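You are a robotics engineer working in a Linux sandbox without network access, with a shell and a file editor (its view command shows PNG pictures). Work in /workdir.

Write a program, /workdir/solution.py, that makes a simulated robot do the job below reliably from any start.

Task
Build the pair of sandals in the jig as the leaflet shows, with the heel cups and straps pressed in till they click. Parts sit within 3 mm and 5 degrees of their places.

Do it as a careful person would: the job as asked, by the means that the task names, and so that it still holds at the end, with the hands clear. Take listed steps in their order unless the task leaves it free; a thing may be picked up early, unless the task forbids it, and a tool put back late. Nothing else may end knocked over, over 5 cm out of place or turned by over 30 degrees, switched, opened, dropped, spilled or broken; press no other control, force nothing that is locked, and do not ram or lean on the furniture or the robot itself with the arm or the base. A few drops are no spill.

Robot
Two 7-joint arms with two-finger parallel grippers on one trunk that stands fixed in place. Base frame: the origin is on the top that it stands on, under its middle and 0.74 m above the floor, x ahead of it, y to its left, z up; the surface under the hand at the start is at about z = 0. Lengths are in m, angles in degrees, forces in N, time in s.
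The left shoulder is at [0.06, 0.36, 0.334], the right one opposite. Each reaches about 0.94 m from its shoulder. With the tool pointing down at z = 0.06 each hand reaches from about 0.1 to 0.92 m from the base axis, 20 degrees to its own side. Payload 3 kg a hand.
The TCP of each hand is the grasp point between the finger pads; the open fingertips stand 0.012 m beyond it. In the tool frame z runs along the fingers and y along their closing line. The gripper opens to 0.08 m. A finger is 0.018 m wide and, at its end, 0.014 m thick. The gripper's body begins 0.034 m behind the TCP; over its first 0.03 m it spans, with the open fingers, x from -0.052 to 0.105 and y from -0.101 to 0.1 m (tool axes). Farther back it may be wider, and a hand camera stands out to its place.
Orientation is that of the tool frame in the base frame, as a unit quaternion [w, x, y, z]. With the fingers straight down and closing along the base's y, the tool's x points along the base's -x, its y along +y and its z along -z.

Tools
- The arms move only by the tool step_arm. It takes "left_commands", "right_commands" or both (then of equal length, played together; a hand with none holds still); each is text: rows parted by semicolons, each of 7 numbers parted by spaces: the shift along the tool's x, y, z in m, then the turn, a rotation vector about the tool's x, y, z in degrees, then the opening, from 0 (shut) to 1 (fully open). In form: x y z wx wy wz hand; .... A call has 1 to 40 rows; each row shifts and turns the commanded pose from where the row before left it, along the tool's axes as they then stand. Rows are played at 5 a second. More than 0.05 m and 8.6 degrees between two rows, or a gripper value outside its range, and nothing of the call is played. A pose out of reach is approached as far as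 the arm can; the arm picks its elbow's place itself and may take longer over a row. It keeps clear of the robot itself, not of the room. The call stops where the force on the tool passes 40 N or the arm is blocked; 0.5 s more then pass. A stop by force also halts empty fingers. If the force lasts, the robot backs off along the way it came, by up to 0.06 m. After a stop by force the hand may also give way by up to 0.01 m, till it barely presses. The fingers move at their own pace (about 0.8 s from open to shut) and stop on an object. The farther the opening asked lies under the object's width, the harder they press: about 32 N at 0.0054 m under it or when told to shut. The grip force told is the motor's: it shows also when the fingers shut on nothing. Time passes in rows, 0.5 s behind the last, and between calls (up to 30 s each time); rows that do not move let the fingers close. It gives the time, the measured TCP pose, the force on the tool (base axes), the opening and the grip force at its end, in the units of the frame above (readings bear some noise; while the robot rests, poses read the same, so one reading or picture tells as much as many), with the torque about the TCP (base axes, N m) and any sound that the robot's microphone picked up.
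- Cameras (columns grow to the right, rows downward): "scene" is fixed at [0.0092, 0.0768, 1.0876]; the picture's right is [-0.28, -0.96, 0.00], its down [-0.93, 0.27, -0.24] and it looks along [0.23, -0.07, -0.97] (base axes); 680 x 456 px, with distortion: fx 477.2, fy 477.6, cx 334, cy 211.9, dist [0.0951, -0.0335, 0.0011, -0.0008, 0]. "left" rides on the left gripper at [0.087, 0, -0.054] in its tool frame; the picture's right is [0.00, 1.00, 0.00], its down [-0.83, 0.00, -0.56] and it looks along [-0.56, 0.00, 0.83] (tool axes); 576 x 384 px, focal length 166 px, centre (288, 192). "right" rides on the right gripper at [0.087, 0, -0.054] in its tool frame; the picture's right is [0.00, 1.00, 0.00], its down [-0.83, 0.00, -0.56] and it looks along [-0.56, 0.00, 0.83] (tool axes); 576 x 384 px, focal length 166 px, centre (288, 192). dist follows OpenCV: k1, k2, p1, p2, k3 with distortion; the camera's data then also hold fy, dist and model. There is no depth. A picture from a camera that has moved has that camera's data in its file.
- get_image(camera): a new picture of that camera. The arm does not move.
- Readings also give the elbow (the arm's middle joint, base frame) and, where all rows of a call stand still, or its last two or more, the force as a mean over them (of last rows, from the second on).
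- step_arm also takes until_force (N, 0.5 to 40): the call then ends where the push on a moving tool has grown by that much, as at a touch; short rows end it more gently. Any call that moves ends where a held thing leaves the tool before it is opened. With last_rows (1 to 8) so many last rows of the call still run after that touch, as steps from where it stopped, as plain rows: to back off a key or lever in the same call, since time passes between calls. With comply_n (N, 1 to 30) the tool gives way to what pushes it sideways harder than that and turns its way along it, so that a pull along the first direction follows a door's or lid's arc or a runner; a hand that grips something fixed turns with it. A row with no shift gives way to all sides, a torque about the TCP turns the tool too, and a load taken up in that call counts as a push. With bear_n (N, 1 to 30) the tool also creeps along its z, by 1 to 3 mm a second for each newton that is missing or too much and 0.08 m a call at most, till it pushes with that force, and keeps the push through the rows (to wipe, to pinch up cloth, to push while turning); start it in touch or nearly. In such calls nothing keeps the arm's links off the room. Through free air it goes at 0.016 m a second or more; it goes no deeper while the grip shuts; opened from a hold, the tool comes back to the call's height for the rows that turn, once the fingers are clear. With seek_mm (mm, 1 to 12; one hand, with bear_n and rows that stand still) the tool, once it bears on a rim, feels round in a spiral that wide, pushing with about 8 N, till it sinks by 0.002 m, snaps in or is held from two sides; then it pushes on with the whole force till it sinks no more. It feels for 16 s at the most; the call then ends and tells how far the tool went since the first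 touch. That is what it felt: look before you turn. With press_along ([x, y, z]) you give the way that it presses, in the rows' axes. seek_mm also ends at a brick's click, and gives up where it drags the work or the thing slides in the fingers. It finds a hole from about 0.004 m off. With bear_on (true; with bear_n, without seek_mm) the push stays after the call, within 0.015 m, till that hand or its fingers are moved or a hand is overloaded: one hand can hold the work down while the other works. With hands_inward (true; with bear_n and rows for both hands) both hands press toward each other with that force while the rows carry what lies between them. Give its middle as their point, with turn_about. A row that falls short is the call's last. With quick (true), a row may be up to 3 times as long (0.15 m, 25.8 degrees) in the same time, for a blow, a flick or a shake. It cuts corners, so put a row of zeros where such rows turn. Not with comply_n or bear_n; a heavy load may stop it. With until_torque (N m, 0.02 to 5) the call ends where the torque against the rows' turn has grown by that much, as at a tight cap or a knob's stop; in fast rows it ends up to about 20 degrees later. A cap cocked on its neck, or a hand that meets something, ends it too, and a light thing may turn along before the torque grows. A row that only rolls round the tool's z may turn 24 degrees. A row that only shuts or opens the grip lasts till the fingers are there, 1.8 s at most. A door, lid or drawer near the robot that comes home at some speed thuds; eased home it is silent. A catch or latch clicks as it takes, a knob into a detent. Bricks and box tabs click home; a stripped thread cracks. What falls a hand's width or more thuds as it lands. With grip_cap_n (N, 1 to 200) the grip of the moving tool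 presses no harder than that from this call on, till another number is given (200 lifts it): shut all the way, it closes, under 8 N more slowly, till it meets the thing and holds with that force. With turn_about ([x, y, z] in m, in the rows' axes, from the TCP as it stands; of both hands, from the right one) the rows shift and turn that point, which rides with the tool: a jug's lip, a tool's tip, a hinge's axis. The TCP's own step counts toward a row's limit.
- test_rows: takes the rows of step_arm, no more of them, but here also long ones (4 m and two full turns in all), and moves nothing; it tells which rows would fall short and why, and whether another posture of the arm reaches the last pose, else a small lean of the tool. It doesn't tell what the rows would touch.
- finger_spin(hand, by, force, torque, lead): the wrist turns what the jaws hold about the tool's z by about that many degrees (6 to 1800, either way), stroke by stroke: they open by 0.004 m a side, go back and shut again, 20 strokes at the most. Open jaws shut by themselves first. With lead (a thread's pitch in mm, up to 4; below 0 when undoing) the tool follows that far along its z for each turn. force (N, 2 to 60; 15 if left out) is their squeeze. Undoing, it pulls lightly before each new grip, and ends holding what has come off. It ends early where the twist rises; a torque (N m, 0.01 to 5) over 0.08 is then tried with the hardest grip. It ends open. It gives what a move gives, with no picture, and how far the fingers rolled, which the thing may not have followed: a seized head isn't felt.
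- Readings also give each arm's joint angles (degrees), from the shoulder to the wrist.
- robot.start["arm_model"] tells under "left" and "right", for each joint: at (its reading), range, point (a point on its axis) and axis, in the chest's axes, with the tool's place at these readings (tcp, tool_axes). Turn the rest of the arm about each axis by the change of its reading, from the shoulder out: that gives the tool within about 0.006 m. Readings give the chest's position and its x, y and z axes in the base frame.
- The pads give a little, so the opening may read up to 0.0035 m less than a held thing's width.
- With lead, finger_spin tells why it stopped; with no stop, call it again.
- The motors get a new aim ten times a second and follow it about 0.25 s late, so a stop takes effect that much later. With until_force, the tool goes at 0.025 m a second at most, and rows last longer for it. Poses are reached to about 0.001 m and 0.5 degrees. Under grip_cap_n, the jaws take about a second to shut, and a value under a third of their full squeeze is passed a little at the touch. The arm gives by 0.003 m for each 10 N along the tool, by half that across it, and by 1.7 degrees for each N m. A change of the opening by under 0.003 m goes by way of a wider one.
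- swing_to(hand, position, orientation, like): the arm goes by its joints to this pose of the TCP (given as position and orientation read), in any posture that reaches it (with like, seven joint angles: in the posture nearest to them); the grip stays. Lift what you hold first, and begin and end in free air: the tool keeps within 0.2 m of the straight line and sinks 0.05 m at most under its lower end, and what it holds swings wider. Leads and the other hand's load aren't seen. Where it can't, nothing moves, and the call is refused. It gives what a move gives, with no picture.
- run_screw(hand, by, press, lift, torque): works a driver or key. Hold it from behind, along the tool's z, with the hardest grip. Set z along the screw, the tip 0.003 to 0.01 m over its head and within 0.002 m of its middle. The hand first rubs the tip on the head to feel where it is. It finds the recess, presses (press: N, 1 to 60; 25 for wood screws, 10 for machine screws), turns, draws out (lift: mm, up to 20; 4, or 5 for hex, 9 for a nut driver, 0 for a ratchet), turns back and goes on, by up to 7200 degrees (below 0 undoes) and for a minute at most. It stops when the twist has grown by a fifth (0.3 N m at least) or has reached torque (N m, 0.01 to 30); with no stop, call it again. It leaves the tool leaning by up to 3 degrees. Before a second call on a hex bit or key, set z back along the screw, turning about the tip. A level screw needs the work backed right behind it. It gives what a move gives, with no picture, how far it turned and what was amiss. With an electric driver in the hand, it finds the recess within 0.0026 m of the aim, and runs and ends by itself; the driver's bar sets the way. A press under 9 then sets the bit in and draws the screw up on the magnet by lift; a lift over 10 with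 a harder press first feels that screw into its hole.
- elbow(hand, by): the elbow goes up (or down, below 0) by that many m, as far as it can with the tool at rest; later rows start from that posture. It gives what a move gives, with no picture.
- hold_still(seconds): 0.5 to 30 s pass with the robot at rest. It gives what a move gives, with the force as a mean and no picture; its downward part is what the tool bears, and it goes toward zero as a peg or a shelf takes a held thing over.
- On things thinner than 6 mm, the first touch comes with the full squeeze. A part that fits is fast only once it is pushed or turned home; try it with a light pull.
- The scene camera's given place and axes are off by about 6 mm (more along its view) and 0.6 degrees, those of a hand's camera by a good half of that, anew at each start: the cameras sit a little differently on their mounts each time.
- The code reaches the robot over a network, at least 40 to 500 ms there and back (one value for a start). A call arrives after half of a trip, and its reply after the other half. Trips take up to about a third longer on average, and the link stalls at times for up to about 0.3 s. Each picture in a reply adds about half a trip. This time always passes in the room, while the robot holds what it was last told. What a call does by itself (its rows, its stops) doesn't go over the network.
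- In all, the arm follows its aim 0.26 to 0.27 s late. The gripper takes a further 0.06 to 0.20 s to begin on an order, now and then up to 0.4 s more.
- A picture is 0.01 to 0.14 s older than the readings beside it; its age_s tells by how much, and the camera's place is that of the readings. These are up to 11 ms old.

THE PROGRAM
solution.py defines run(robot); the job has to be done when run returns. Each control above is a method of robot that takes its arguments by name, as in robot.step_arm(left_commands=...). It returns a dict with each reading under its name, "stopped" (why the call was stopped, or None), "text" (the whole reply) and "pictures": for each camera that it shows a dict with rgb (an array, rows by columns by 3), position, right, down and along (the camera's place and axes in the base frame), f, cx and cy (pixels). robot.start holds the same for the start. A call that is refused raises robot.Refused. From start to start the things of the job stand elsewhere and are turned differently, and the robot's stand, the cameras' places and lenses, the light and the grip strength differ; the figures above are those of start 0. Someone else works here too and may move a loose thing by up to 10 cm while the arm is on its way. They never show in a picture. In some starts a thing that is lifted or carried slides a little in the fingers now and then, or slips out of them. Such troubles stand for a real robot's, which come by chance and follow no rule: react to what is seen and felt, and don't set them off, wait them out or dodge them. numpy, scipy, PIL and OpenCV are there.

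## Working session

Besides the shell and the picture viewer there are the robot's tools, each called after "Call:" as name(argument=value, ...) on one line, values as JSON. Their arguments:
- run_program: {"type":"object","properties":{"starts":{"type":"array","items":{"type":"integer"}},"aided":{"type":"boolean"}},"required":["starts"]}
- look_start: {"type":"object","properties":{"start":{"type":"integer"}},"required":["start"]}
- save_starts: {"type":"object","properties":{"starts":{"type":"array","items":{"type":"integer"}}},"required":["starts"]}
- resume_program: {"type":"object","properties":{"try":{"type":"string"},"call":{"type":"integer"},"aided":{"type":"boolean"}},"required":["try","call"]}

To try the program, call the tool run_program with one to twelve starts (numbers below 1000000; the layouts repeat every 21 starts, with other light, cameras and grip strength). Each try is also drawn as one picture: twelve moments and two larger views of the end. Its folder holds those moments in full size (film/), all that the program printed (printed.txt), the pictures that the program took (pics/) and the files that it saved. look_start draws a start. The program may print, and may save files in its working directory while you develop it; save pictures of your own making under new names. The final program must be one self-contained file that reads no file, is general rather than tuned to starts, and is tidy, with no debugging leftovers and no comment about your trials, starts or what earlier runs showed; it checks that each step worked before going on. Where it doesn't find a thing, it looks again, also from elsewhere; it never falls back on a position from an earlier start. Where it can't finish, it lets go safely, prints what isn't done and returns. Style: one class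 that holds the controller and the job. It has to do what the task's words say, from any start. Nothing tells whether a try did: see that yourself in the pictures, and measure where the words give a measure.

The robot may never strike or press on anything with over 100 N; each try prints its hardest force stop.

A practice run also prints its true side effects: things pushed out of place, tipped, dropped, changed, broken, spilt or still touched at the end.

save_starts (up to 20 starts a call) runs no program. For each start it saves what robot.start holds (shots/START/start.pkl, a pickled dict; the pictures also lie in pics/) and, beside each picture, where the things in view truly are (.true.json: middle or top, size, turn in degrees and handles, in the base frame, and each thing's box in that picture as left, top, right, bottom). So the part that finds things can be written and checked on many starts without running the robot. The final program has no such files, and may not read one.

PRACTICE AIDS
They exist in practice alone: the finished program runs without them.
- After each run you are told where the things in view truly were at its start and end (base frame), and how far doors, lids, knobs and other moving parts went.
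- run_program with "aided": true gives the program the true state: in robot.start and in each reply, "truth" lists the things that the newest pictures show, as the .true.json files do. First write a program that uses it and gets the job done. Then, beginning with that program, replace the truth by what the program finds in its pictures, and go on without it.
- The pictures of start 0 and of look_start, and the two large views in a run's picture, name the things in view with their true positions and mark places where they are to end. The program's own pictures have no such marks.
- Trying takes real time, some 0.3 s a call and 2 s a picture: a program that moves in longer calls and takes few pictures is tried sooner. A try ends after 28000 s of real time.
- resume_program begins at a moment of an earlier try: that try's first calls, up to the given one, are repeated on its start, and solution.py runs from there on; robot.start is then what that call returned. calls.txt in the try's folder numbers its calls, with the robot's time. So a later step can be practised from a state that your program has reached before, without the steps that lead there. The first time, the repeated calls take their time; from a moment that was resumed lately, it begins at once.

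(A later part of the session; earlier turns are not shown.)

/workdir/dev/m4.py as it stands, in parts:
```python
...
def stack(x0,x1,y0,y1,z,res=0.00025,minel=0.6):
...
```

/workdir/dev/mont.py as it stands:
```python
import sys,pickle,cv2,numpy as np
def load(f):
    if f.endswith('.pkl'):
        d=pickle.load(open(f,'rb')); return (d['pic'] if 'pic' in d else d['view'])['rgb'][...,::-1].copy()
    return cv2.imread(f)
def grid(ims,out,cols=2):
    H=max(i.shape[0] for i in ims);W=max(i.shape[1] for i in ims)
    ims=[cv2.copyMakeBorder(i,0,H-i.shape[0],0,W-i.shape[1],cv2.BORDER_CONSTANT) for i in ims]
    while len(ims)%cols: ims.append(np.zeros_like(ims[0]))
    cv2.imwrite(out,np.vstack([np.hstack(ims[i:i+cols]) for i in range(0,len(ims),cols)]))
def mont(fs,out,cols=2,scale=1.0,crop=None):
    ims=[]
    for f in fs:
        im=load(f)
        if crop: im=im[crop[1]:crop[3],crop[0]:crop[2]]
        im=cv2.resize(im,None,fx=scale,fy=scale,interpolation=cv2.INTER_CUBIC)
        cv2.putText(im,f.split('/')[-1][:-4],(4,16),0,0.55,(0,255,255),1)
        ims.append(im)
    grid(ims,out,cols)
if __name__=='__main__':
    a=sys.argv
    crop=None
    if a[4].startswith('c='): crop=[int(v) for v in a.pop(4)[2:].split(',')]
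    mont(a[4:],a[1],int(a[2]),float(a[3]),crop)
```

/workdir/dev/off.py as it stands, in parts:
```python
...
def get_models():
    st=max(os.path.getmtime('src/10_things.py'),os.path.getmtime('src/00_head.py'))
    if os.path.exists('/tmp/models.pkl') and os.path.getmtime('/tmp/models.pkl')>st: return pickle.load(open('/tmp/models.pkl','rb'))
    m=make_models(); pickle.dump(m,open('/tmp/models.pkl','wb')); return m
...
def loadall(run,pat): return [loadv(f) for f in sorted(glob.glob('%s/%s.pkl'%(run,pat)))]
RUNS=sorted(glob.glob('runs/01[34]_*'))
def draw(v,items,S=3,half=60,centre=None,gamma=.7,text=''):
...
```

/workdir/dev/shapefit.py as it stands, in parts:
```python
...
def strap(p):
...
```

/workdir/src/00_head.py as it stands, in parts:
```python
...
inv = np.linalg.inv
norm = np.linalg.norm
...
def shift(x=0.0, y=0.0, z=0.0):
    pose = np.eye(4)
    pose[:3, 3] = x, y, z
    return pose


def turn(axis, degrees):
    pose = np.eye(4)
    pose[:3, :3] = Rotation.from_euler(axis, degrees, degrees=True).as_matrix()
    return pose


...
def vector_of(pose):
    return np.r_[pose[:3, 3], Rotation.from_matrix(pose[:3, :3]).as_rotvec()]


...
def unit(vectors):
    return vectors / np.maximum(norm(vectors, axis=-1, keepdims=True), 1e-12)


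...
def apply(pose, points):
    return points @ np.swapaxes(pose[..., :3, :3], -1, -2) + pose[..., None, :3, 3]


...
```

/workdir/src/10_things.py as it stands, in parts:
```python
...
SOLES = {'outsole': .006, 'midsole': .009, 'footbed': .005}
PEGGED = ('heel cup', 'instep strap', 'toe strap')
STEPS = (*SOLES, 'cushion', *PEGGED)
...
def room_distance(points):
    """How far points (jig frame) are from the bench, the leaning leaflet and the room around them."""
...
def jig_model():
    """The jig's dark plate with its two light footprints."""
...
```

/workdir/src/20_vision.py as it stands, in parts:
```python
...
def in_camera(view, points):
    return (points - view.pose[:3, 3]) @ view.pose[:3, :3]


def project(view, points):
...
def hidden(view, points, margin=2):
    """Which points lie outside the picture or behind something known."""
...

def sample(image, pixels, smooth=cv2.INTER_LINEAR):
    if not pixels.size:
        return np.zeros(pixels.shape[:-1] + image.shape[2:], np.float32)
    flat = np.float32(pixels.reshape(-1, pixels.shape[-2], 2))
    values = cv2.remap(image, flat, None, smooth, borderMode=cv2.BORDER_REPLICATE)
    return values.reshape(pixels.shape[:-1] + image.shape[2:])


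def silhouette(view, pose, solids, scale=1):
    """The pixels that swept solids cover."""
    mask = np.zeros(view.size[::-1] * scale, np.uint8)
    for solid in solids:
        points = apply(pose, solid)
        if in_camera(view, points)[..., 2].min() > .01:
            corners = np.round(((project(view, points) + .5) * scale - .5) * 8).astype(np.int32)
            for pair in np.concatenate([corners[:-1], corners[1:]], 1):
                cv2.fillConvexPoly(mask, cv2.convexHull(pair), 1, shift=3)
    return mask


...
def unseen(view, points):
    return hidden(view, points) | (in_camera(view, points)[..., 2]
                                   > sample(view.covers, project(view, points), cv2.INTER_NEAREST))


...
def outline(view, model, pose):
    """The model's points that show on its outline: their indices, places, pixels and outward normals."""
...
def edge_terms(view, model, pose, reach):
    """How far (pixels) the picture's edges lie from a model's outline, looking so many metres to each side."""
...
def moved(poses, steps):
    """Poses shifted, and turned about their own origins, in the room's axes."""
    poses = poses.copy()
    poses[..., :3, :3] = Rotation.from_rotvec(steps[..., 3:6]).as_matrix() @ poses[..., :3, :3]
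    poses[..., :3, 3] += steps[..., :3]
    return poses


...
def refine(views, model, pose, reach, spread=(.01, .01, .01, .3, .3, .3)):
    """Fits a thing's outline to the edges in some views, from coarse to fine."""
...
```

```bash
cd /workdir; cat > /tmp/t2.py <<'E'
exec(open('dev/off.py').read())
jm=jig_model(); cal=pickle.load(open('/tmp/cal.pkl','rb'))
ims=[]
for run in RUNS[:4]:
    vs=loadall(run,'cal_*'); jig,mo=cal[run]
    print(run, vs[0].focal, vs[5].focal, vs[0].centre, vs[0].bend)
    for v in vs:
        v.pose=v.given@mo[v.hand]
        t=edge_terms(v,jm,jig,.001); r=refine([v],jm,jig,.002,(.003,.003,.003,.01,.01,.01))
        print('  ',v.name,'%.2f -> %.2f'%(np.median(np.abs(t.offsets[t.weights>.5])),np.median(np.abs(r.terms.offsets[r.terms.weights>.5]))),'mean %.2f'%np.median(r.terms.offsets[r.terms.weights>.5]),vector_of(inv(jig)@r.pose)*[1e3,1e3,1e3,57.3,57.3,57.3],'doubt %.2f'%(r.doubt*1e3))
# residual by model point
acc=np.zeros((len(jm.points),2))
for run in RUNS:
    vs=loadall(run,'cal_*'); jig,mo=cal[run]
    for v in vs:
        v.pose=v.given@mo[v.hand]
        r=refine([v],jm,jig,.002,(.003,.003,.003,.01,.01,.01))
        idx,pts,*_=outline(v,jm,r.pose); t=edge_terms(v,jm,r.pose,.001)
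        g=norm(t.by_pose[:,:2],axis=1); w=t.weights*(np.abs(t.offsets)<1)*g**2
        acc[idx,0]+=w*t.offsets/g; acc[idx,1]+=w
d=acc[:,0]/acc[:,1].clip(1)*1e3
im=np.full((1000,1100,3),255,np.uint8)
for p,f,x in zip(jm.points,jm.faces,d):
    n=unit(f.sum(0)[:2]); a=p[:2]*4200+(550,500); cv2.line(im,tuple(a.astype(int)),tuple((a+n*x*60).astype(int)),(0,0,255) if x>0 else (255,0,0),2); cv2.circle(im,tuple(a.astype(int)),2,(0,0,0),-1)
cv2.imwrite('v/a.png',im)
E
python3 /tmp/t2.py
```

```text
runs/013_start19 165.8 165.8 [287.5 191.5] [0 0]
   cal_left0 0.14 -> 0.13 mean 0.03 [ 0.03  0.07  0.11 -0.03  0.04 -0.04] doubt 0.30
   cal_left1 0.21 -> 0.14 mean 0.02 [-0.07 -0.32  0.84 -0.43 -0.16 -0.01] doubt 0.37
   cal_left2 0.20 -> 0.14 mean 0.03 [-0.21 -0.23 -0.06  0.01 -0.03  0.03] doubt 0.38
   cal_left3 0.19 -> 0.16 mean 0.01 [-0.49  0.03  0.08 -0.22 -0.09 -0.05] doubt 0.41
   cal_left4 0.14 -> 0.12 mean 0.01 [-0.08  0.09 -0.11 -0.    0.03  0.03] doubt 0.30
   cal_right0 0.19 -> 0.11 mean 0.01 [ 0.27 -0.02 -0.18 -0.03 -0.03  0.  ] doubt 0.32
   cal_right1 0.21 -> 0.15 mean -0.01 [-0.02  0.06 -0.26  0.27  0.23 -0.  ] doubt 0.51
   cal_right2 0.14 -> 0.12 mean 0.02 [ 0.03  0.12  0.39  0.2   0.07 -0.08] doubt 0.41
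   cal_right3 0.12 -> 0.11 mean 0.00 [-0.11 -0.06  0.02 -0.09 -0.06  0.02] doubt 0.44
   cal_right4 0.16 -> 0.16 mean 0.02 [ 0.51 -0.19  0.29 -0.08 -0.06  0.07] doubt 0.38
runs/013_start6 165.8 165.8 [287.5 191.5] [0 0]
   cal_left0 0.15 -> 0.12 mean 0.01 [-0.09 -0.11  0.09 -0.03 -0.01 -0.03] doubt 0.30
   cal_left1 0.23 -> 0.17 mean 0.01 [ 1.12 -0.17  0.5  -0.27 -0.    0.06] doubt 0.38
   cal_left2 0.12 -> 0.12 mean 0.02 [ 0.2  -0.12 -0.12 -0.05 -0.02  0.06] doubt 0.38
   cal_left3 0.25 -> 0.14 mean 0.00 [-0.19  0.25  0.24 -0.18 -0.03 -0.01] doubt 0.39
   cal_left4 0.15 -> 0.11 mean 0.01 [ 0.17 -0.07 -0.17  0.05 -0.04 -0.01] doubt 0.29
   cal_right0 0.16 -> 0.12 mean 0.02 [-0.12 -0.1  -0.11 -0.01  0.03 -0.  ] doubt 0.33
   cal_right1 0.18 -> 0.16 mean 0.02 [-0.7   0.15  0.25  0.27  0.01  0.02] doubt 0.33
   cal_right2 0.18 -> 0.14 mean 0.04 [ 0.08  0.1  -0.04  0.22 -0.04 -0.08] doubt 0.42
   cal_right3 0.13 -> 0.12 mean 0.01 [ 0.06  0.01  0.14  0.02  0.03 -0.03] doubt 0.44
   cal_right4 0.18 -> 0.14 mean 0.03 [ 0.06  0.06  0.   -0.08 -0.06 -0.04] doubt 0.38
runs/013_start9 165.8 165.8 [287.5 191.5] [0 0]
   cal_left0 0.18 -> 0.15 mean 0.02 [-0.28 -0.04  0.06 -0.01 -0.05 -0.  ] doubt 0.33
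   cal_left1 0.11 -> 0.10 mean -0.01 [-0.21 -0.11  0.24 -0.11 -0.1  -0.07] doubt 0.49
   cal_left2 0.17 -> 0.10 mean -0.00 [-0.15 -0.27 -0.01  0.03 -0.07  0.05] doubt 0.40
   cal_left3 0.18 -> 0.15 mean 0.02 [ 0.05 -0.15 -0.06  0.02  0.02  0.01] doubt 0.32
   cal_left4 0.15 -> 0.13 mean 0.01 [ 0.06 -0.07 -0.14  0.06 -0.1   0.  ] doubt 0.39
   cal_right0 0.13 -> 0.12 mean 0.01 [-0.31  0.01  0.05 -0.03 -0.11 -0.02] doubt 0.34
   cal_right1 0.21 -> 0.11 mean 0.02 [-0.17  0.48  0.25  0.11 -0.15  0.1 ] doubt 0.46
   cal_right2 0.24 -> 0.14 mean 0.02 [ 0.36  0.12 -0.28  0.1   0.01  0.01] doubt 0.37
   cal_right3 0.18 -> 0.14 mean -0.00 [-0.1   0.12 -0.11  0.06  0.01  0.02] doubt 0.37
   cal_right4 0.16 -> 0.13 mean 0.00 [ 0.1   0.06  0.18 -0.01  0.01  0.06] doubt 0.37
runs/014_start0 165.8 165.8 [287.5 191.5] [0 0]
   cal_left0 0.18 -> 0.17 mean 0.06 [ 0.16 -0.02  0.25  0.01 -0.02  0.08] doubt 0.34
   cal_left1 0.16 -> 0.14 mean 0.04 [-0.25 -0.01 -0.13 -0.06 -0.1   0.02] doubt 0.47
   cal_left2 0.23 -> 0.16 mean 0.06 [ 0.13 -0.23  0.1   0.   -0.1   0.19] doubt 0.41
   cal_left3 0.23 -> 0.14 mean 0.04 [-0.02 -0.39  0.06  0.23 -0.07  0.  ] doubt 0.31
   cal_left4 0.19 -> 0.14 mean 0.03 [ 0.17  0.03  0.08 -0.14  0.17  0.06] doubt 0.34
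   cal_right0 0.24 -> 0.16 mean 0.04 [ 0.28  0.13  0.4  -0.03 -0.12 -0.03] doubt 0.35
   cal_right1 0.28 -> 0.18 mean 0.03 [-0.77  0.11 -0.1   0.12 -0.07  0.07] doubt 0.41
   cal_right2 0.17 -> 0.14 mean 0.04 [-0.35  0.04 -0.03 -0.01  0.   -0.02] doubt 0.37
   cal_right3 0.29 -> 0.14 mean 0.03 [ 0.34  0.22 -0.38  0.19 -0.11 -0.07] doubt 0.31
   cal_right4 0.21 -> 0.13 mean 0.02 [-0.23  0.26 -0.5  -0.03  0.12  0.04] doubt 0.40
```

View /workdir/v/a.png

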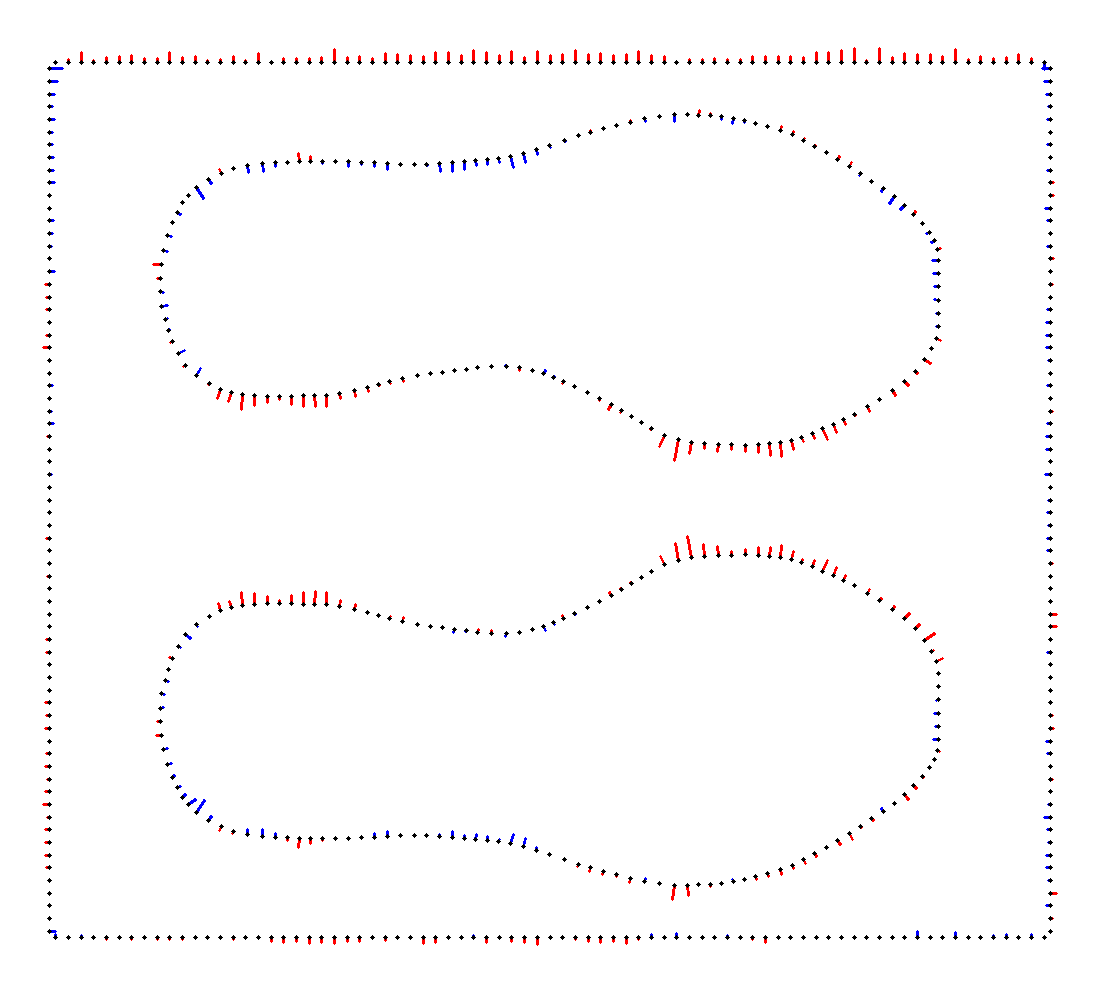

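```bash
cd /workdir; cat > /tmp/t3.py <<'E'
exec(open('dev/off.py').read())
cal=pickle.load(open('/tmp/cal.pkl','rb'))
def colour_mask(view, kind):
    red, green, blue = np.moveaxis(np.log(cv2.GaussianBlur(view.rgb,(0,0),.6) + 6), -1, 0)
    redness = red + .55 * blue - 1.55 * green
    redness -= np.median(redness)
    return redness, blue-red, green
ims=[]
for run in RUNS:
    for v in loadall(run,'near*_0'):
        v.pose=v.given@cal[run][1][v.hand]
        todo=[t for t in v.d['truth'] if 'cup' in t['name'] or 'strap' in t['name']]
        t=todo[int(v.name[4])]
        if 'cup' not in t['name'] and int(v.name[4])>2: continue
        u0=np.clip(np.round(project(v,np.array(t['centre']))).astype(int)-60,0,v.size-120); sl=np.s_[u0[1]:u0[1]+120,u0[0]:u0[0]+120]
        r,b,g=colour_mask(v,None)
        f=np.clip((r if 'toe' not in t['name'] else b+.2)[sl]*200+40,0,255).astype(np.uint8)
        ims.append(np.hstack([np.clip(v.rgb[sl][...,::-1],0,255).astype(np.uint8),cv2.applyColorMap(f,cv2.COLORMAP_JET)]))
ims=[cv2.resize(i,None,fx=1.6,fy=1.6) for i in ims]
grid(ims,'v/a.png',4)
E
python3 /tmp/t3.py
```

```text
(no output)
```

View /workdir/v/a.png

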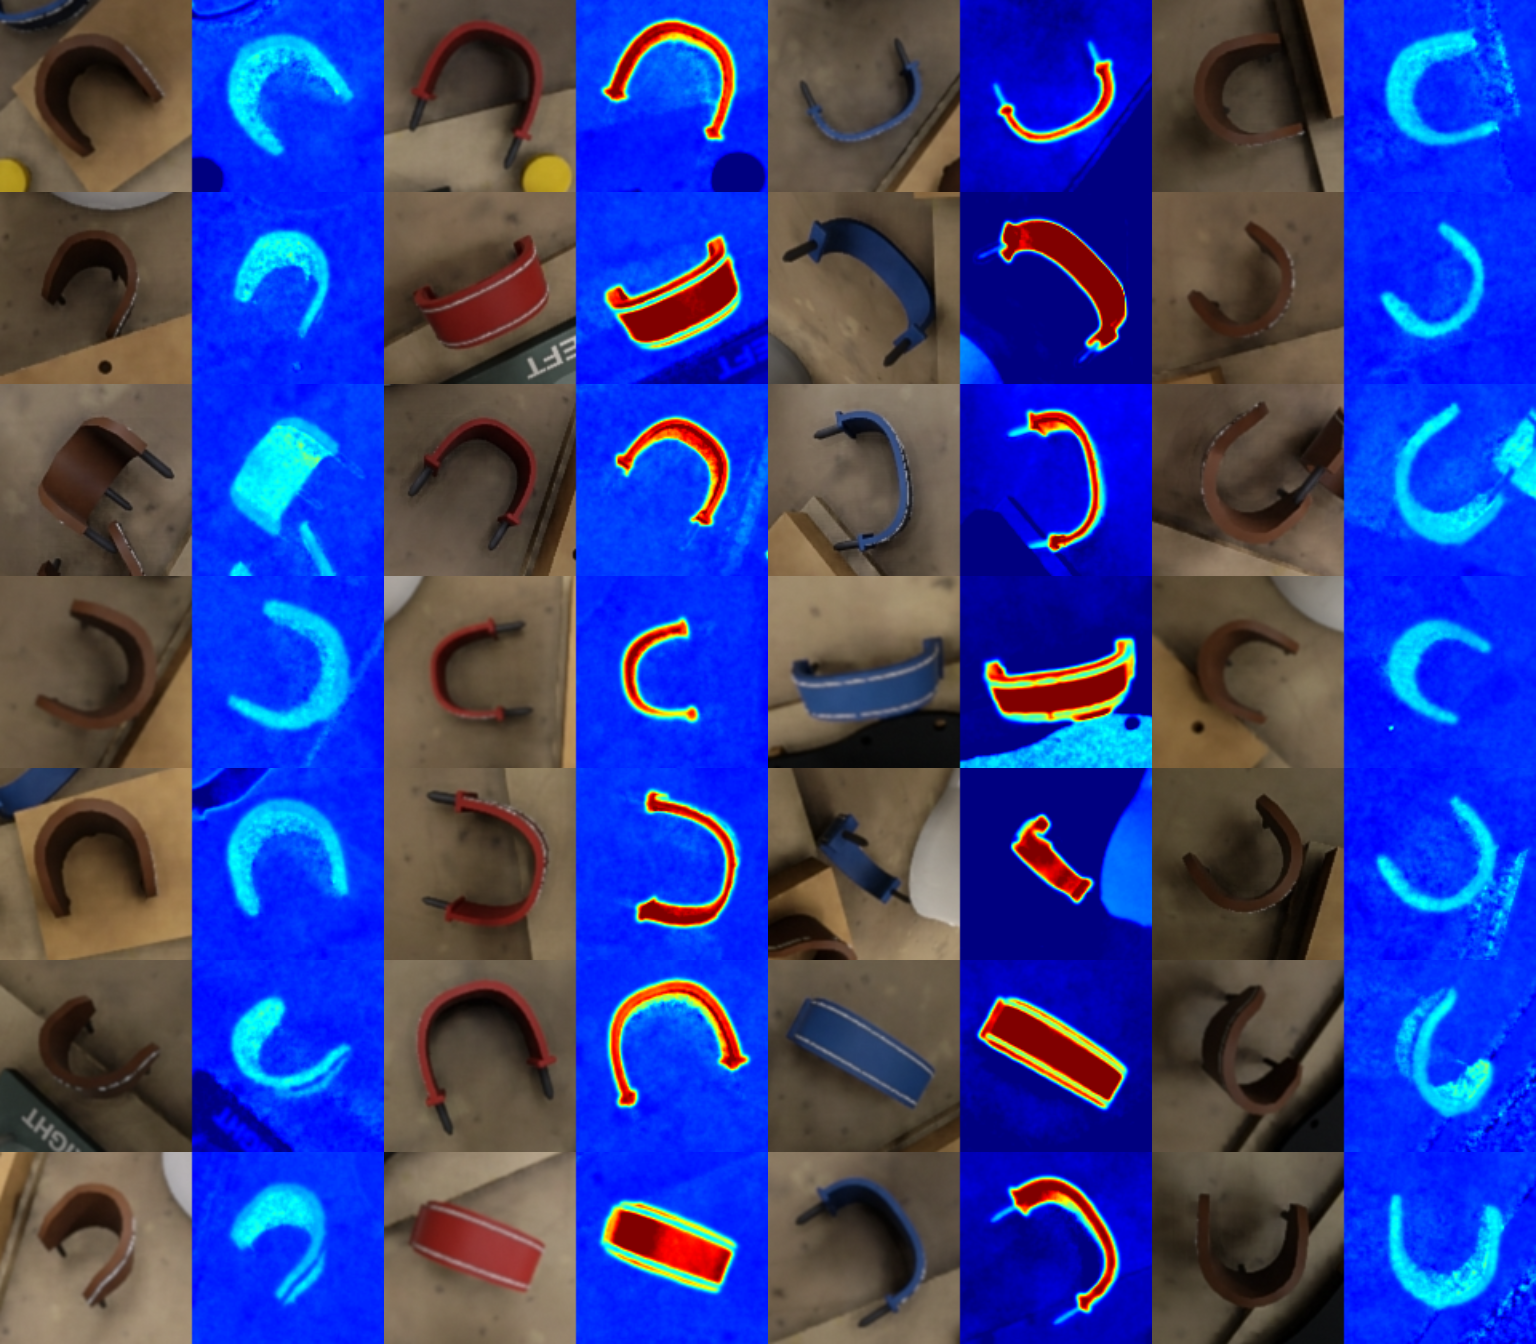

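```bash
cd /workdir; cat >> src/20_vision.py <<'E'


# ---------------------------------------------------------------- searching

def colour_mask(view, kind):
    """The pixels that have the colour of a heel cup or a strap."""
    if not view.masks:
        red, green, blue = np.moveaxis(np.log(cv2.GaussianBlur(view.rgb, (0, 0), .6) + 6), -1, 0)
        redness = red + .55 * blue - 1.55 * green
        wooden = red - blue > min(.2, np.percentile(red - blue, 90))
        redness -= np.median(redness[wooden])
        scarlet = cv2.morphologyEx(np.uint8(redness > .58), cv2.MORPH_OPEN, np.ones((2, 2)))
        scarlet = cv2.dilate(scarlet, np.ones((7, 7))) > 0
        found = {'heel cup': (redness > .16) & ~scarlet & (red - blue > .25),
                 'instep strap': (redness > .38) & scarlet,
                 'toe strap': (blue - red > .17) & (blue - green > .09) & (green - red > .03)}
        for name, mask in found.items():
            view.masks[name] = cv2.medianBlur(cv2.morphologyEx(np.uint8(mask), cv2.MORPH_CLOSE, np.ones((3, 3))), 3) > 0
    return view.masks[kind]


def at_depth(view, pixels, depth):
    """The points behind pixels of a hand's camera."""
    rays = np.concatenate([(pixels - view.centre) / view.focal, np.ones(pixels.shape[:-1] + (1,))], -1)
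    return rays * np.asarray(depth)[..., None] @ view.pose[:3, :3].T + view.pose[:3, 3]


def patch(view, kind, middle, radius):
    """What a view shows of a kind's colour round a point, and where it can't tell."""
    depth = in_camera(view, middle)[2]
    grid = np.stack(np.meshgrid(*map(np.arange, view.size)), -1)
    rays = unit(at_depth(view, grid, 1) - view.pose[:3, 3])
    inside = rays @ unit(middle - view.pose[:3, 3]) > math.cos(math.atan2(radius, norm(middle - view.pose[:3, 3])))
    blind = np.ones(inside.shape, bool)
    blind[inside] = unseen(view, at_depth(view, grid[inside], depth - .004))
    mask = colour_mask(view, kind) & inside & ~np.isfinite(view.covers)
    blind &= inside | (cv2.erode(np.ones(inside.shape, np.uint8), np.ones((5, 5)), borderValue=0) == 0)
    nearest = ndimage.distance_transform_edt(~(mask | blind), return_distances=False, return_indices=True)
    spots = grid[mask]
    return SimpleNamespace(view=view, mask=mask, blind=blind & ~mask, scale=depth / view.focal,
                           spots=np.float32(spots[np.random.default_rng(0).permutation(len(spots))[:48]]),
                           pull=np.float32(np.stack(nearest[::-1], -1) - grid))


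def pulled(patches, model, poses, scale):
    """Moves many guessed poses a step nearer to the coloured pixels. Returns them, and how badly each fitted."""
    middles = poses @ shift(*model.middle)
    points = np.float32(apply(poses, model.body))
    levers = points - np.float32(middles[:, None, :3, 3])
    matrix, vector, misfit = np.diag([.03] * 3 + [2e-5] * 3), 0, 0
    for area in patches:
        pixels = np.float32(project(area.view, points))
        misses = sample(area.pull, pixels, cv2.INTER_NEAREST) * area.scale
        pairs = [(levers, misses, 1 / points.shape[1])]
        if len(area.spots):
            nearest = ((pixels ** 2).sum(-1)[..., None] - 2 * pixels @ area.spots.T).argmin(1)[..., None]
            misses = (area.spots - np.take_along_axis(pixels, nearest, 1)) * area.scale
            misses *= np.maximum(1 - .002 / (norm(misses, axis=-1, keepdims=True) + 1e-9), 0)
            pairs.append((np.take_along_axis(levers, nearest, 1), misses, .6 / len(area.spots)))
        sight = unit(in_camera(area.view, middles[:, :3, 3].mean(0)))
        axes = (np.eye(3)[:2] - np.outer(sight[:2] / sight[2], (0, 0, 1))) @ area.view.pose[:3, :3].T
        for lever, miss, share in pairs:
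            square = (miss ** 2).sum(-1) / scale ** 2
            misfit += share * (square / (1 + square)).sum(1)
            weights = share * np.where(square > 1e-3, 1 / (1 + square) ** 1.5, .1)
            for axis, part in zip(np.float32(axes), np.moveaxis(miss, -1, 0)):
                slopes = np.concatenate([np.broadcast_to(axis, lever.shape), np.cross(lever, axis)], -1)
                weighted = np.swapaxes(slopes * weights[..., None], 1, 2)
                matrix, vector = matrix + weighted @ slopes, vector + weighted @ part[..., None]
    return moved(middles, np.linalg.solve(matrix, vector)[..., 0]) @ shift(*-model.middle), misfit


def overlap(patches, model, pose):
    """How well a pose's silhouettes match the coloured pixels in and next to them."""
    both = either = 0
    for area in patches:
        shape = silhouette(area.view, pose, model.solids)
        near = cv2.dilate(shape, np.ones((1 + 2 * round(.008 / area.scale),) * 2)) > 0
        shape = (shape > 0) & ~area.blind
        both += (shape & area.mask).sum() * area.scale ** 2
        either += (shape | area.mask & near).sum() * area.scale ** 2
    return both / (either + 5e-5)


def twins(model, pose):
    """The poses in which a part looks the same."""
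    return [pose, pose @ turn('z', 180)] if 'strap' in model.kind else [pose]


def apart(model, a, b):
    """How far a part's points lie apart between two poses."""
    return min(norm(apply(a, model.cloud) - apply(twin, model.cloud), axis=1).max() for twin in twins(model, b))


def search_shaped(views, model, guesses, radius=.07):
    """The poses of a heel cup or strap that fit its colour and its edges, the best first."""
    middle = apply(guesses, model.middle[None]).mean((0, 1))
    views = [view for view in views if in_camera(view, middle)[2] > .03 and not hidden(view, middle[None], 12)[0]
             or view.hand and norm(view.pose[:3, 3] - middle) < .13]
    patches = [patch(view, model.kind, middle, radius) for view in views]
    if not sum(len(area.spots) for area in patches):
        return []
    poses = guesses
    for scale, rounds, keep in ((.012, 3, 130), (.007, 5, 40), (.004, 9, 40)):
        for _ in range(rounds):
            poses, misfit = pulled(patches, model, poses, scale)
        poses = poses[np.argsort(misfit)[:keep]]
    distinct = []
    for pose in poses:
        if len(distinct) < 6 and all(apart(model, pose, other) > .009 for other in distinct):
            distinct.append(pose)
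    fits = [refine(views, model, pose, .004) for pose in distinct]
    for fit in fits:
        fit.overlap = overlap(patches, model, fit.pose)
        fit.score = (fit.score + fit.overlap) / 2
    return sorted(fits, key=lambda fit: -fit.score)


def any_way_up(model, middle, count=600):
    """Poses of a part turned every way about a point."""
    poses = np.tile(shift(*middle), (count, 1, 1))
    poses[:, :3, :3] = Rotation.random(count, random_state=1).as_matrix()
    return poses @ shift(*-model.middle)


def search_flat(views, model, frame, extent, yaws, count=3, cell=.002):
    """Likely poses of a flat thing that lies level round a frame: where its outline meets the most edges."""
    half = np.ceil((np.array(extent) + norm(model.outline[:, :2], axis=1).max()) / cell).astype(int)
    plane = np.stack(np.meshgrid(*(np.arange(-n, n + 1) * cell for n in half), model.outline[0, 2]), -1)[:, :, 0]
    points = apply(frame, plane)
    tints, which = np.unique(model.tints, axis=0, return_inverse=True)
    total, seen = 0, 1e-3
    for view in views:
        shown = cv2.erode(np.uint8(~unseen(view, points)), np.ones((3, 3)))[..., None, None]
        tinted = cv2.GaussianBlur(np.log(sample(view.rgb, project(view, points)) + 10), (0, 0), .8) @ tints.T
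        slopes = np.stack(np.gradient(tinted, axis=(1, 0)), -1)
        total, seen = total + shown * slopes / (norm(slopes, axis=-1, keepdims=True) + .025), seen + shown
    edges = np.float32(total / np.maximum(seen, 1)).reshape(plane.shape[:2] + (-1,))
    on_top = np.flatnonzero(model.points[:, 2] > model.outline[0, 2] - 1e-4)
    rim = np.round(half - np.array(extent) / cell).astype(int).min() + 1
    scores = []
    for yaw in yaws:
        spin = turn('z', yaw)[:2, :2]
        column, row = np.round(model.points[on_top, :2] @ spin.T / cell).astype(int).T + rim
        stencil = np.zeros((2 * rim + 1, 2 * rim + 1, len(tints), 2), np.float32)
        np.add.at(stencil, (row, column, which[on_top]), -unit(model.faces[on_top].sum(1)[:, :2]) @ spin.T)
        scores.append(cv2.matchTemplate(edges, stencil.reshape(stencil.shape[:2] + (-1,)), cv2.TM_CCORR) / len(on_top))
    scores = np.array(scores)
    best, guesses = scores.max(0), []
    for _ in range(count):
        row, column = np.unravel_index(best.argmax(), best.shape)
        guesses.append(frame @ shift(*plane[row + rim, column + rim, :2])
                       @ turn('z', yaws[scores[:, row, column].argmax()]))
        best[max(row - 8, 0):row + 9, max(column - 8, 0):column + 9] = -1
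    return guesses
E
cat > /tmp/t4.py <<'E'
exec(open('dev/off.py').read())
cal=pickle.load(open('/tmp/cal.pkl','rb')); M=get_models()
ims=[]
for run in RUNS:
    for i in range(6):
        vs=loadall(run,'near%d_*'%i)
        if not vs: continue
        for v in vs: v.pose=v.given@cal[run][1][v.hand]
        t=[t for t in vs[0].d['truth'] if 'cup' in t['name'] or 'strap' in t['name']][i]
        m=M[t['name'],'left']; t0=time.time()
        fits=search_shaped(vs,m,any_way_up(m,np.array(t['centre'])+(.006,-.006,.004)))
        if not fits: print(run,i,'none'); continue
        f=fits[0]; low=room_distance(apply(inv(cal[run][0])@f.pose,m.fine)).min()
        print(run[-8:],i,'%-12s'%t['name'],len(vs),'%.1fs'%(time.time()-t0),np.array([f.score for f in fits]),'ov %.2f doubt %.1f low %.1f'%(f.overlap,f.doubt*1e3,low*1e3),np.array([apart(m,f.pose,g.pose) for g in fits[1:3]])*1e3)
        ims+=[draw(v,[(m,f.pose)],2,48,text='%s %d %.2f'%(run[-7:],i,f.score)) for v in (vs*2)[:2]]
grid(ims,'v/a.png',10)
E
python3 /tmp/t4.py
```

```text
_start19 0 heel cup     2 2.4s [0.74 0.74 0.51 0.5  0.5  0.49] ov 0.75 doubt 0.5 low -14.1 [ 0.04 72.85]
_start19 1 instep strap 2 2.4s [0.79 0.79 0.79 0.79 0.56] ov 0.83 doubt 0.3 low 0.2 [0.08 0.07]
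_start19 2 toe strap    2 1.8s [0.75 0.75 0.74 0.74] ov 0.76 doubt 0.7 low -0.9 [0.24 0.33]
_start19 3 heel cup     2 2.5s [0.78 0.78 0.78 0.55 0.54 0.53] ov 0.77 doubt 0.4 low 0.4 [0.09 0.4 ]
_start19 4 instep strap 2 2.2s [0.84 0.84 0.83 0.83 0.52] ov 0.84 doubt 0.3 low 0.3 [0.03 0.03]
_start19 5 toe strap    2 2.5s [0.85 0.85 0.85 0.85 0.69 0.67] ov 0.85 doubt 0.6 low 0.3 [0.1  0.05]
3_start6 0 heel cup     2 2.4s [0.83 0.83 0.82 0.56 0.48 0.45] ov 0.77 doubt 0.4 low -0.1 [0.1  0.06]Traceback (most recent call last):
  File "/tmp/t4.py", line 11, in <module>
    fits=search_shaped(vs,m,any_way_up(m,np.array(t['centre'])+(.006,-.006,.004)))
  File "<string>", line 709, in search_shaped
  File "<string>", line 644, in patch
  File "<string>", line 505, in unseen
  File "<string>", line 478, in sample
cv2.error: OpenCV(4.12.0) /io/opencv/modules/imgproc/src/imgwarp.cpp:1713: error: (-215:Assertion failed) dst.cols < SHRT_MAX && dst.rows < SHRT_MAX && src.cols < SHRT_MAX && src.rows < SHRT_MAX in function 'remap'
```

View /workdir/v/a.png

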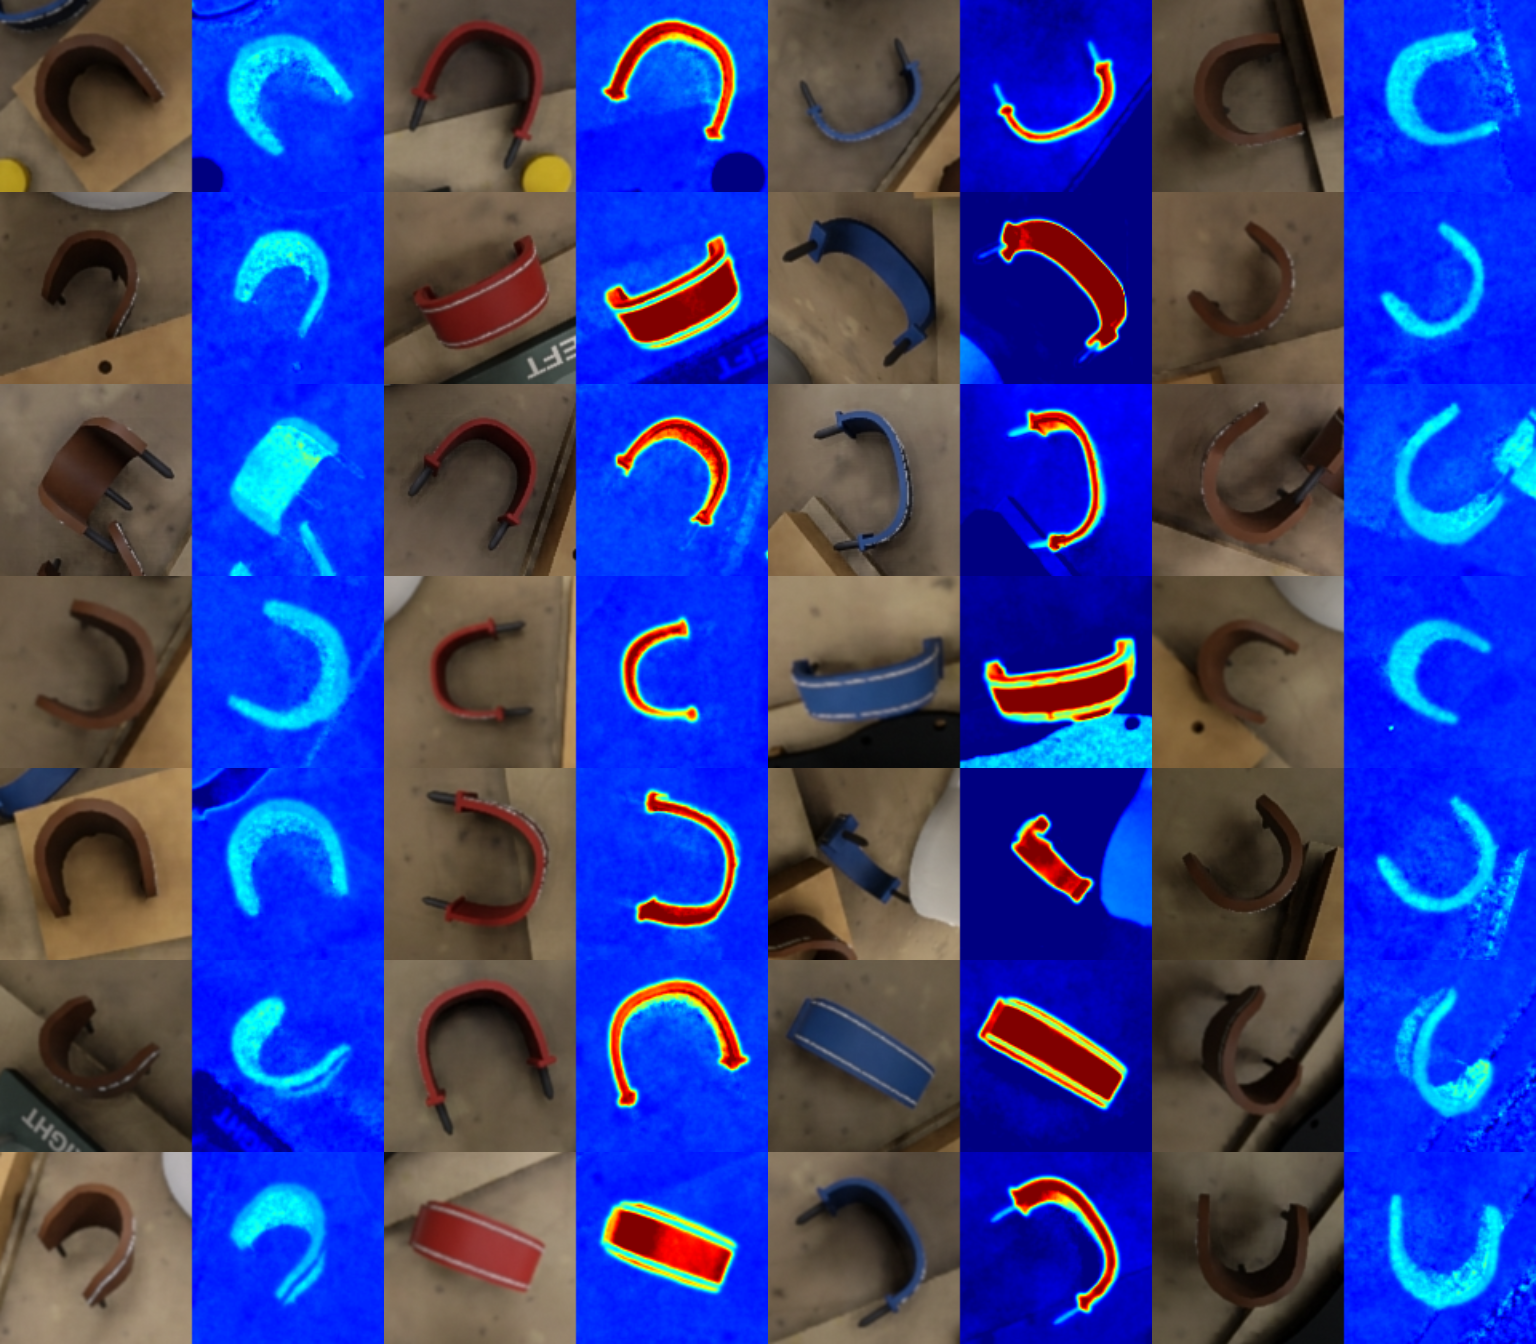

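```bash
cd /workdir; python3 - <<'E'
p='src/20_vision.py'; s=open(p).read()
old=s[s.index("def sample("):s.index("def silhouette(")]
s=s.replace(old,'''def sample(image, pixels, smooth=cv2.INTER_LINEAR):
    count = pixels.size // 2
    padded = np.zeros((count // 256 + 1, 256, 2), np.float32)
    padded.reshape(-1, 2)[:count] = pixels.reshape(-1, 2)
    values = cv2.remap(image, padded, None, smooth, borderMode=cv2.BORDER_REPLICATE)
    return values.reshape((-1,) + image.shape[2:])[:count].reshape(pixels.shape[:-1] + image.shape[2:])


''')
old=s[s.index("def patch("):s.index("def pulled(")]
s=s.replace(old,'''def patch(view, kind, middle, radius):
    """What a view shows of a kind's colour round a point, and where it can't tell."""
    grid = np.stack(np.meshgrid(*map(np.arange, view.size)), -1)
    depth, sight = in_camera(view, middle)[2], middle - view.pose[:3, 3]
    points = at_depth(view, grid[::2, ::2] + .5, depth - .004)
    inside = unit(points - view.pose[:3, 3]) @ unit(sight) > math.cos(math.atan2(radius, norm(sight)))
    blind = hidden(SimpleNamespace(**vars(view) | {'blockers': []}), points)
    blind[inside] = unseen(view, points[inside])
    inside, blind = (np.repeat(np.repeat(coarse, 2, 0), 2, 1) for coarse in (inside, blind))
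    mask = colour_mask(view, kind) & inside & ~np.isfinite(view.covers)
    nearest = ndimage.distance_transform_edt(~(mask | blind), return_distances=False, return_indices=True)
    spots = grid[mask]
    return SimpleNamespace(view=view, mask=mask, blind=blind & ~mask, scale=depth / view.focal,
                           spots=np.float32(spots[np.random.default_rng(0).permutation(len(spots))[:48]]),
                           pull=np.float32(np.stack(nearest[::-1], -1) - grid))


''')
open(p,'w').write(s)
E
python3 /tmp/t4.py
```

```text
_start19 0 heel cup     2 2.0s [0.74 0.74 0.51 0.51 0.49 0.47] ov 0.74 doubt 0.4 low -14.1 [ 0.06 23.3 ]
_start19 1 instep strap 2 1.7s [0.79 0.79 0.79 0.79 0.55] ov 0.82 doubt 0.3 low 0.2 [0.09 0.03]
_start19 2 toe strap    2 1.6s [0.75 0.75 0.75 0.74] ov 0.76 doubt 0.7 low -1.0 [0.14 0.14]
_start19 3 heel cup     2 2.1s [0.78 0.78 0.78 0.55 0.54 0.53] ov 0.77 doubt 0.4 low 0.4 [0.33 0.08]
_start19 4 instep strap 2 1.8s [0.84 0.84 0.83 0.83 0.52] ov 0.84 doubt 0.3 low 0.2 [0.03 0.06]
_start19 5 toe strap    2 2.1s [0.85 0.85 0.85 0.85 0.69 0.67] ov 0.85 doubt 0.6 low 0.3 [0.1  0.05]
3_start6 0 heel cup     2 1.8s [0.83 0.82 0.57 0.55 0.48 0.44] ov 0.77 doubt 0.4 low -0.0 [ 0.04 72.06]
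3_start6 1 instep strap 2 1.8s [0.84 0.82 0.72 0.69 0.67 0.63] ov 0.89 doubt 0.3 low -0.5 [0.17 3.97]
3_start6 2 toe strap    2 1.3s [0.88 0.88 0.88] ov 0.87 doubt 0.3 low -0.4 [0.04 0.02]
3_start6 3 heel cup     2 2.2s [0.76 0.75 0.75 0.75 0.54 0.46] ov 0.75 doubt 0.4 low -0.8 [0.02 0.25]
3_start6 4 instep strap 2 2.0s [0.81 0.81 0.81 0.81 0.81 0.79] ov 0.83 doubt 0.4 low -0.0 [0.03 0.04]
3_start9 0 heel cup     2 2.0s [0.5  0.49 0.48 0.46 0.45 0.4 ] ov 0.67 doubt 0.8 low -9.0 [75.01 77.69]
3_start9 1 instep strap 2 2.0s [0.81 0.81 0.68 0.52 0.52 0.51] ov 0.84 doubt 0.4 low 0.4 [0.07 5.44]
3_start9 2 toe strap    2 1.9s [0.75 0.75 0.71 0.66 0.65 0.59] ov 0.73 doubt 0.4 low 0.3 [0.04 0.17]
3_start9 3 heel cup     2 1.9s [0.71 0.54 0.46 0.44 0.4  0.37] ov 0.67 doubt 0.3 low -0.8 [8.57 6.2 ]
3_start9 4 instep strap 2 1.9s [0.85 0.85 0.85 0.84 0.84 0.53] ov 0.88 doubt 0.3 low -1.1 [0.06 0.03]
3_start9 5 toe strap    2 1.9s [0.88 0.88 0.88 0.88 0.88 0.88] ov 0.89 doubt 0.5 low -10.6 [0.1  0.05]
4_start0 0 heel cup     2 1.9s [0.69 0.69 0.52 0.48 0.47 0.46] ov 0.72 doubt 0.4 low 0.4 [0.19 8.66]
4_start0 1 instep strap 2 2.1s [0.72 0.72 0.71 0.66 0.54 0.53] ov 0.77 doubt 0.4 low 1.3 [0.1  0.21]
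4_start0 2 toe strap    2 1.9s [0.82 0.82 0.82 0.67 0.63 0.58] ov 0.87 doubt 0.4 low 0.8 [0.08 0.06]
4_start0 3 heel cup     2 1.9s [0.66 0.66 0.65 0.64 0.48 0.46] ov 0.63 doubt 0.5 low -0.4 [0.35 1.82]
4_start0 4 instep strap 2 2.1s [0.8  0.79 0.79 0.66 0.43 0.42] ov 0.85 doubt 0.3 low -0.7 [0.08 0.06]
4_start0 5 toe strap    2 1.7s [0.81 0.81 0.81 0.8  0.68] ov 0.84 doubt 0.4 low -1.4 [0.09 0.11]
_start13 0 heel cup     2 2.0s [0.72 0.71 0.56 0.56 0.55 0.51] ov 0.77 doubt 0.5 low -14.1 [0.12 8.78]
_start13 1 instep strap 2 2.1s [0.71 0.71 0.71 0.71 0.71 0.71] ov 0.76 doubt 0.3 low 0.5 [0.08 0.16]
_start13 2 toe strap    2 1.9s [0.81 0.61 0.61 0.6  0.58 0.57] ov 0.79 doubt 0.5 low 0.9 [22.66 21.48]
_start13 3 heel cup     2 2.2s [0.74 0.74 0.54 0.51 0.5  0.47] ov 0.67 doubt 0.3 low -0.2 [0.01 9.47]
_start13 4 instep strap 2 2.1s [0.83 0.83 0.83 0.83 0.83 0.62] ov 0.86 doubt 0.3 low 0.3 [0.03 0.02]
_start13 5 toe strap    2 1.8s [0.83 0.83 0.83 0.62 0.49 0.47] ov 0.87 doubt 0.3 low 0.3 [0.03 0.08]
_start17 0 heel cup     2 2.3s [0.71 0.7  0.51 0.51 0.47 0.4 ] ov 0.67 doubt 0.4 low -0.7 [ 0.47 12.51]
_start17 1 instep strap 2 2.1s [0.83 0.83 0.83 0.83 0.63 0.57] ov 0.85 doubt 0.2 low -0.6 [0.05 0.04]
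_start17 2 toe strap    2 1.7s [0.84 0.84 0.84 0.73 0.67] ov 0.85 doubt 0.5 low 0.2 [0.08 0.06]
_start17 3 heel cup     2 2.1s [0.71 0.71 0.55 0.44 0.42 0.41] ov 0.70 doubt 0.3 low -0.4 [0.05 5.94]
_start17 4 instep strap 2 2.3s [0.8 0.8 0.8 0.8 0.8 0.5] ov 0.84 doubt 0.3 low -0.5 [0.07 0.08]
_start17 5 toe strap    2 1.1s [0.75 0.75] ov 0.73 doubt 0.4 low -0.4 [0.02]
4_start4 0 heel cup     2 2.1s [0.66 0.65 0.43 0.38 0.37 0.36] ov 0.61 doubt 0.4 low -0.6 [ 0.11 72.34]
4_start4 1 instep strap 2 2.2s [0.83 0.83 0.82 0.64 0.58 0.56] ov 0.85 doubt 0.4 low -0.7 [0.05 0.04]
4_start4 2 toe strap    2 1.7s [0.78 0.77 0.52 0.51 0.48] ov 0.78 doubt 0.3 low -0.2 [ 0.08 19.41]
4_start4 3 heel cup     2 2.1s [0.78 0.78 0.78 0.5  0.44 0.44] ov 0.73 doubt 0.3 low -0.2 [0.04 0.04]
4_start4 4 instep strap 2 2.1s [0.88 0.83 0.53 0.52 0.51 0.49] ov 0.93 doubt 0.4 low 0.0 [ 4.28 53.47]
4_start4 5 toe strap    2 1.4s [0.87 0.86 0.86 0.86] ov 0.89 doubt 0.6 low 1.2 [0.09 0.03]
```

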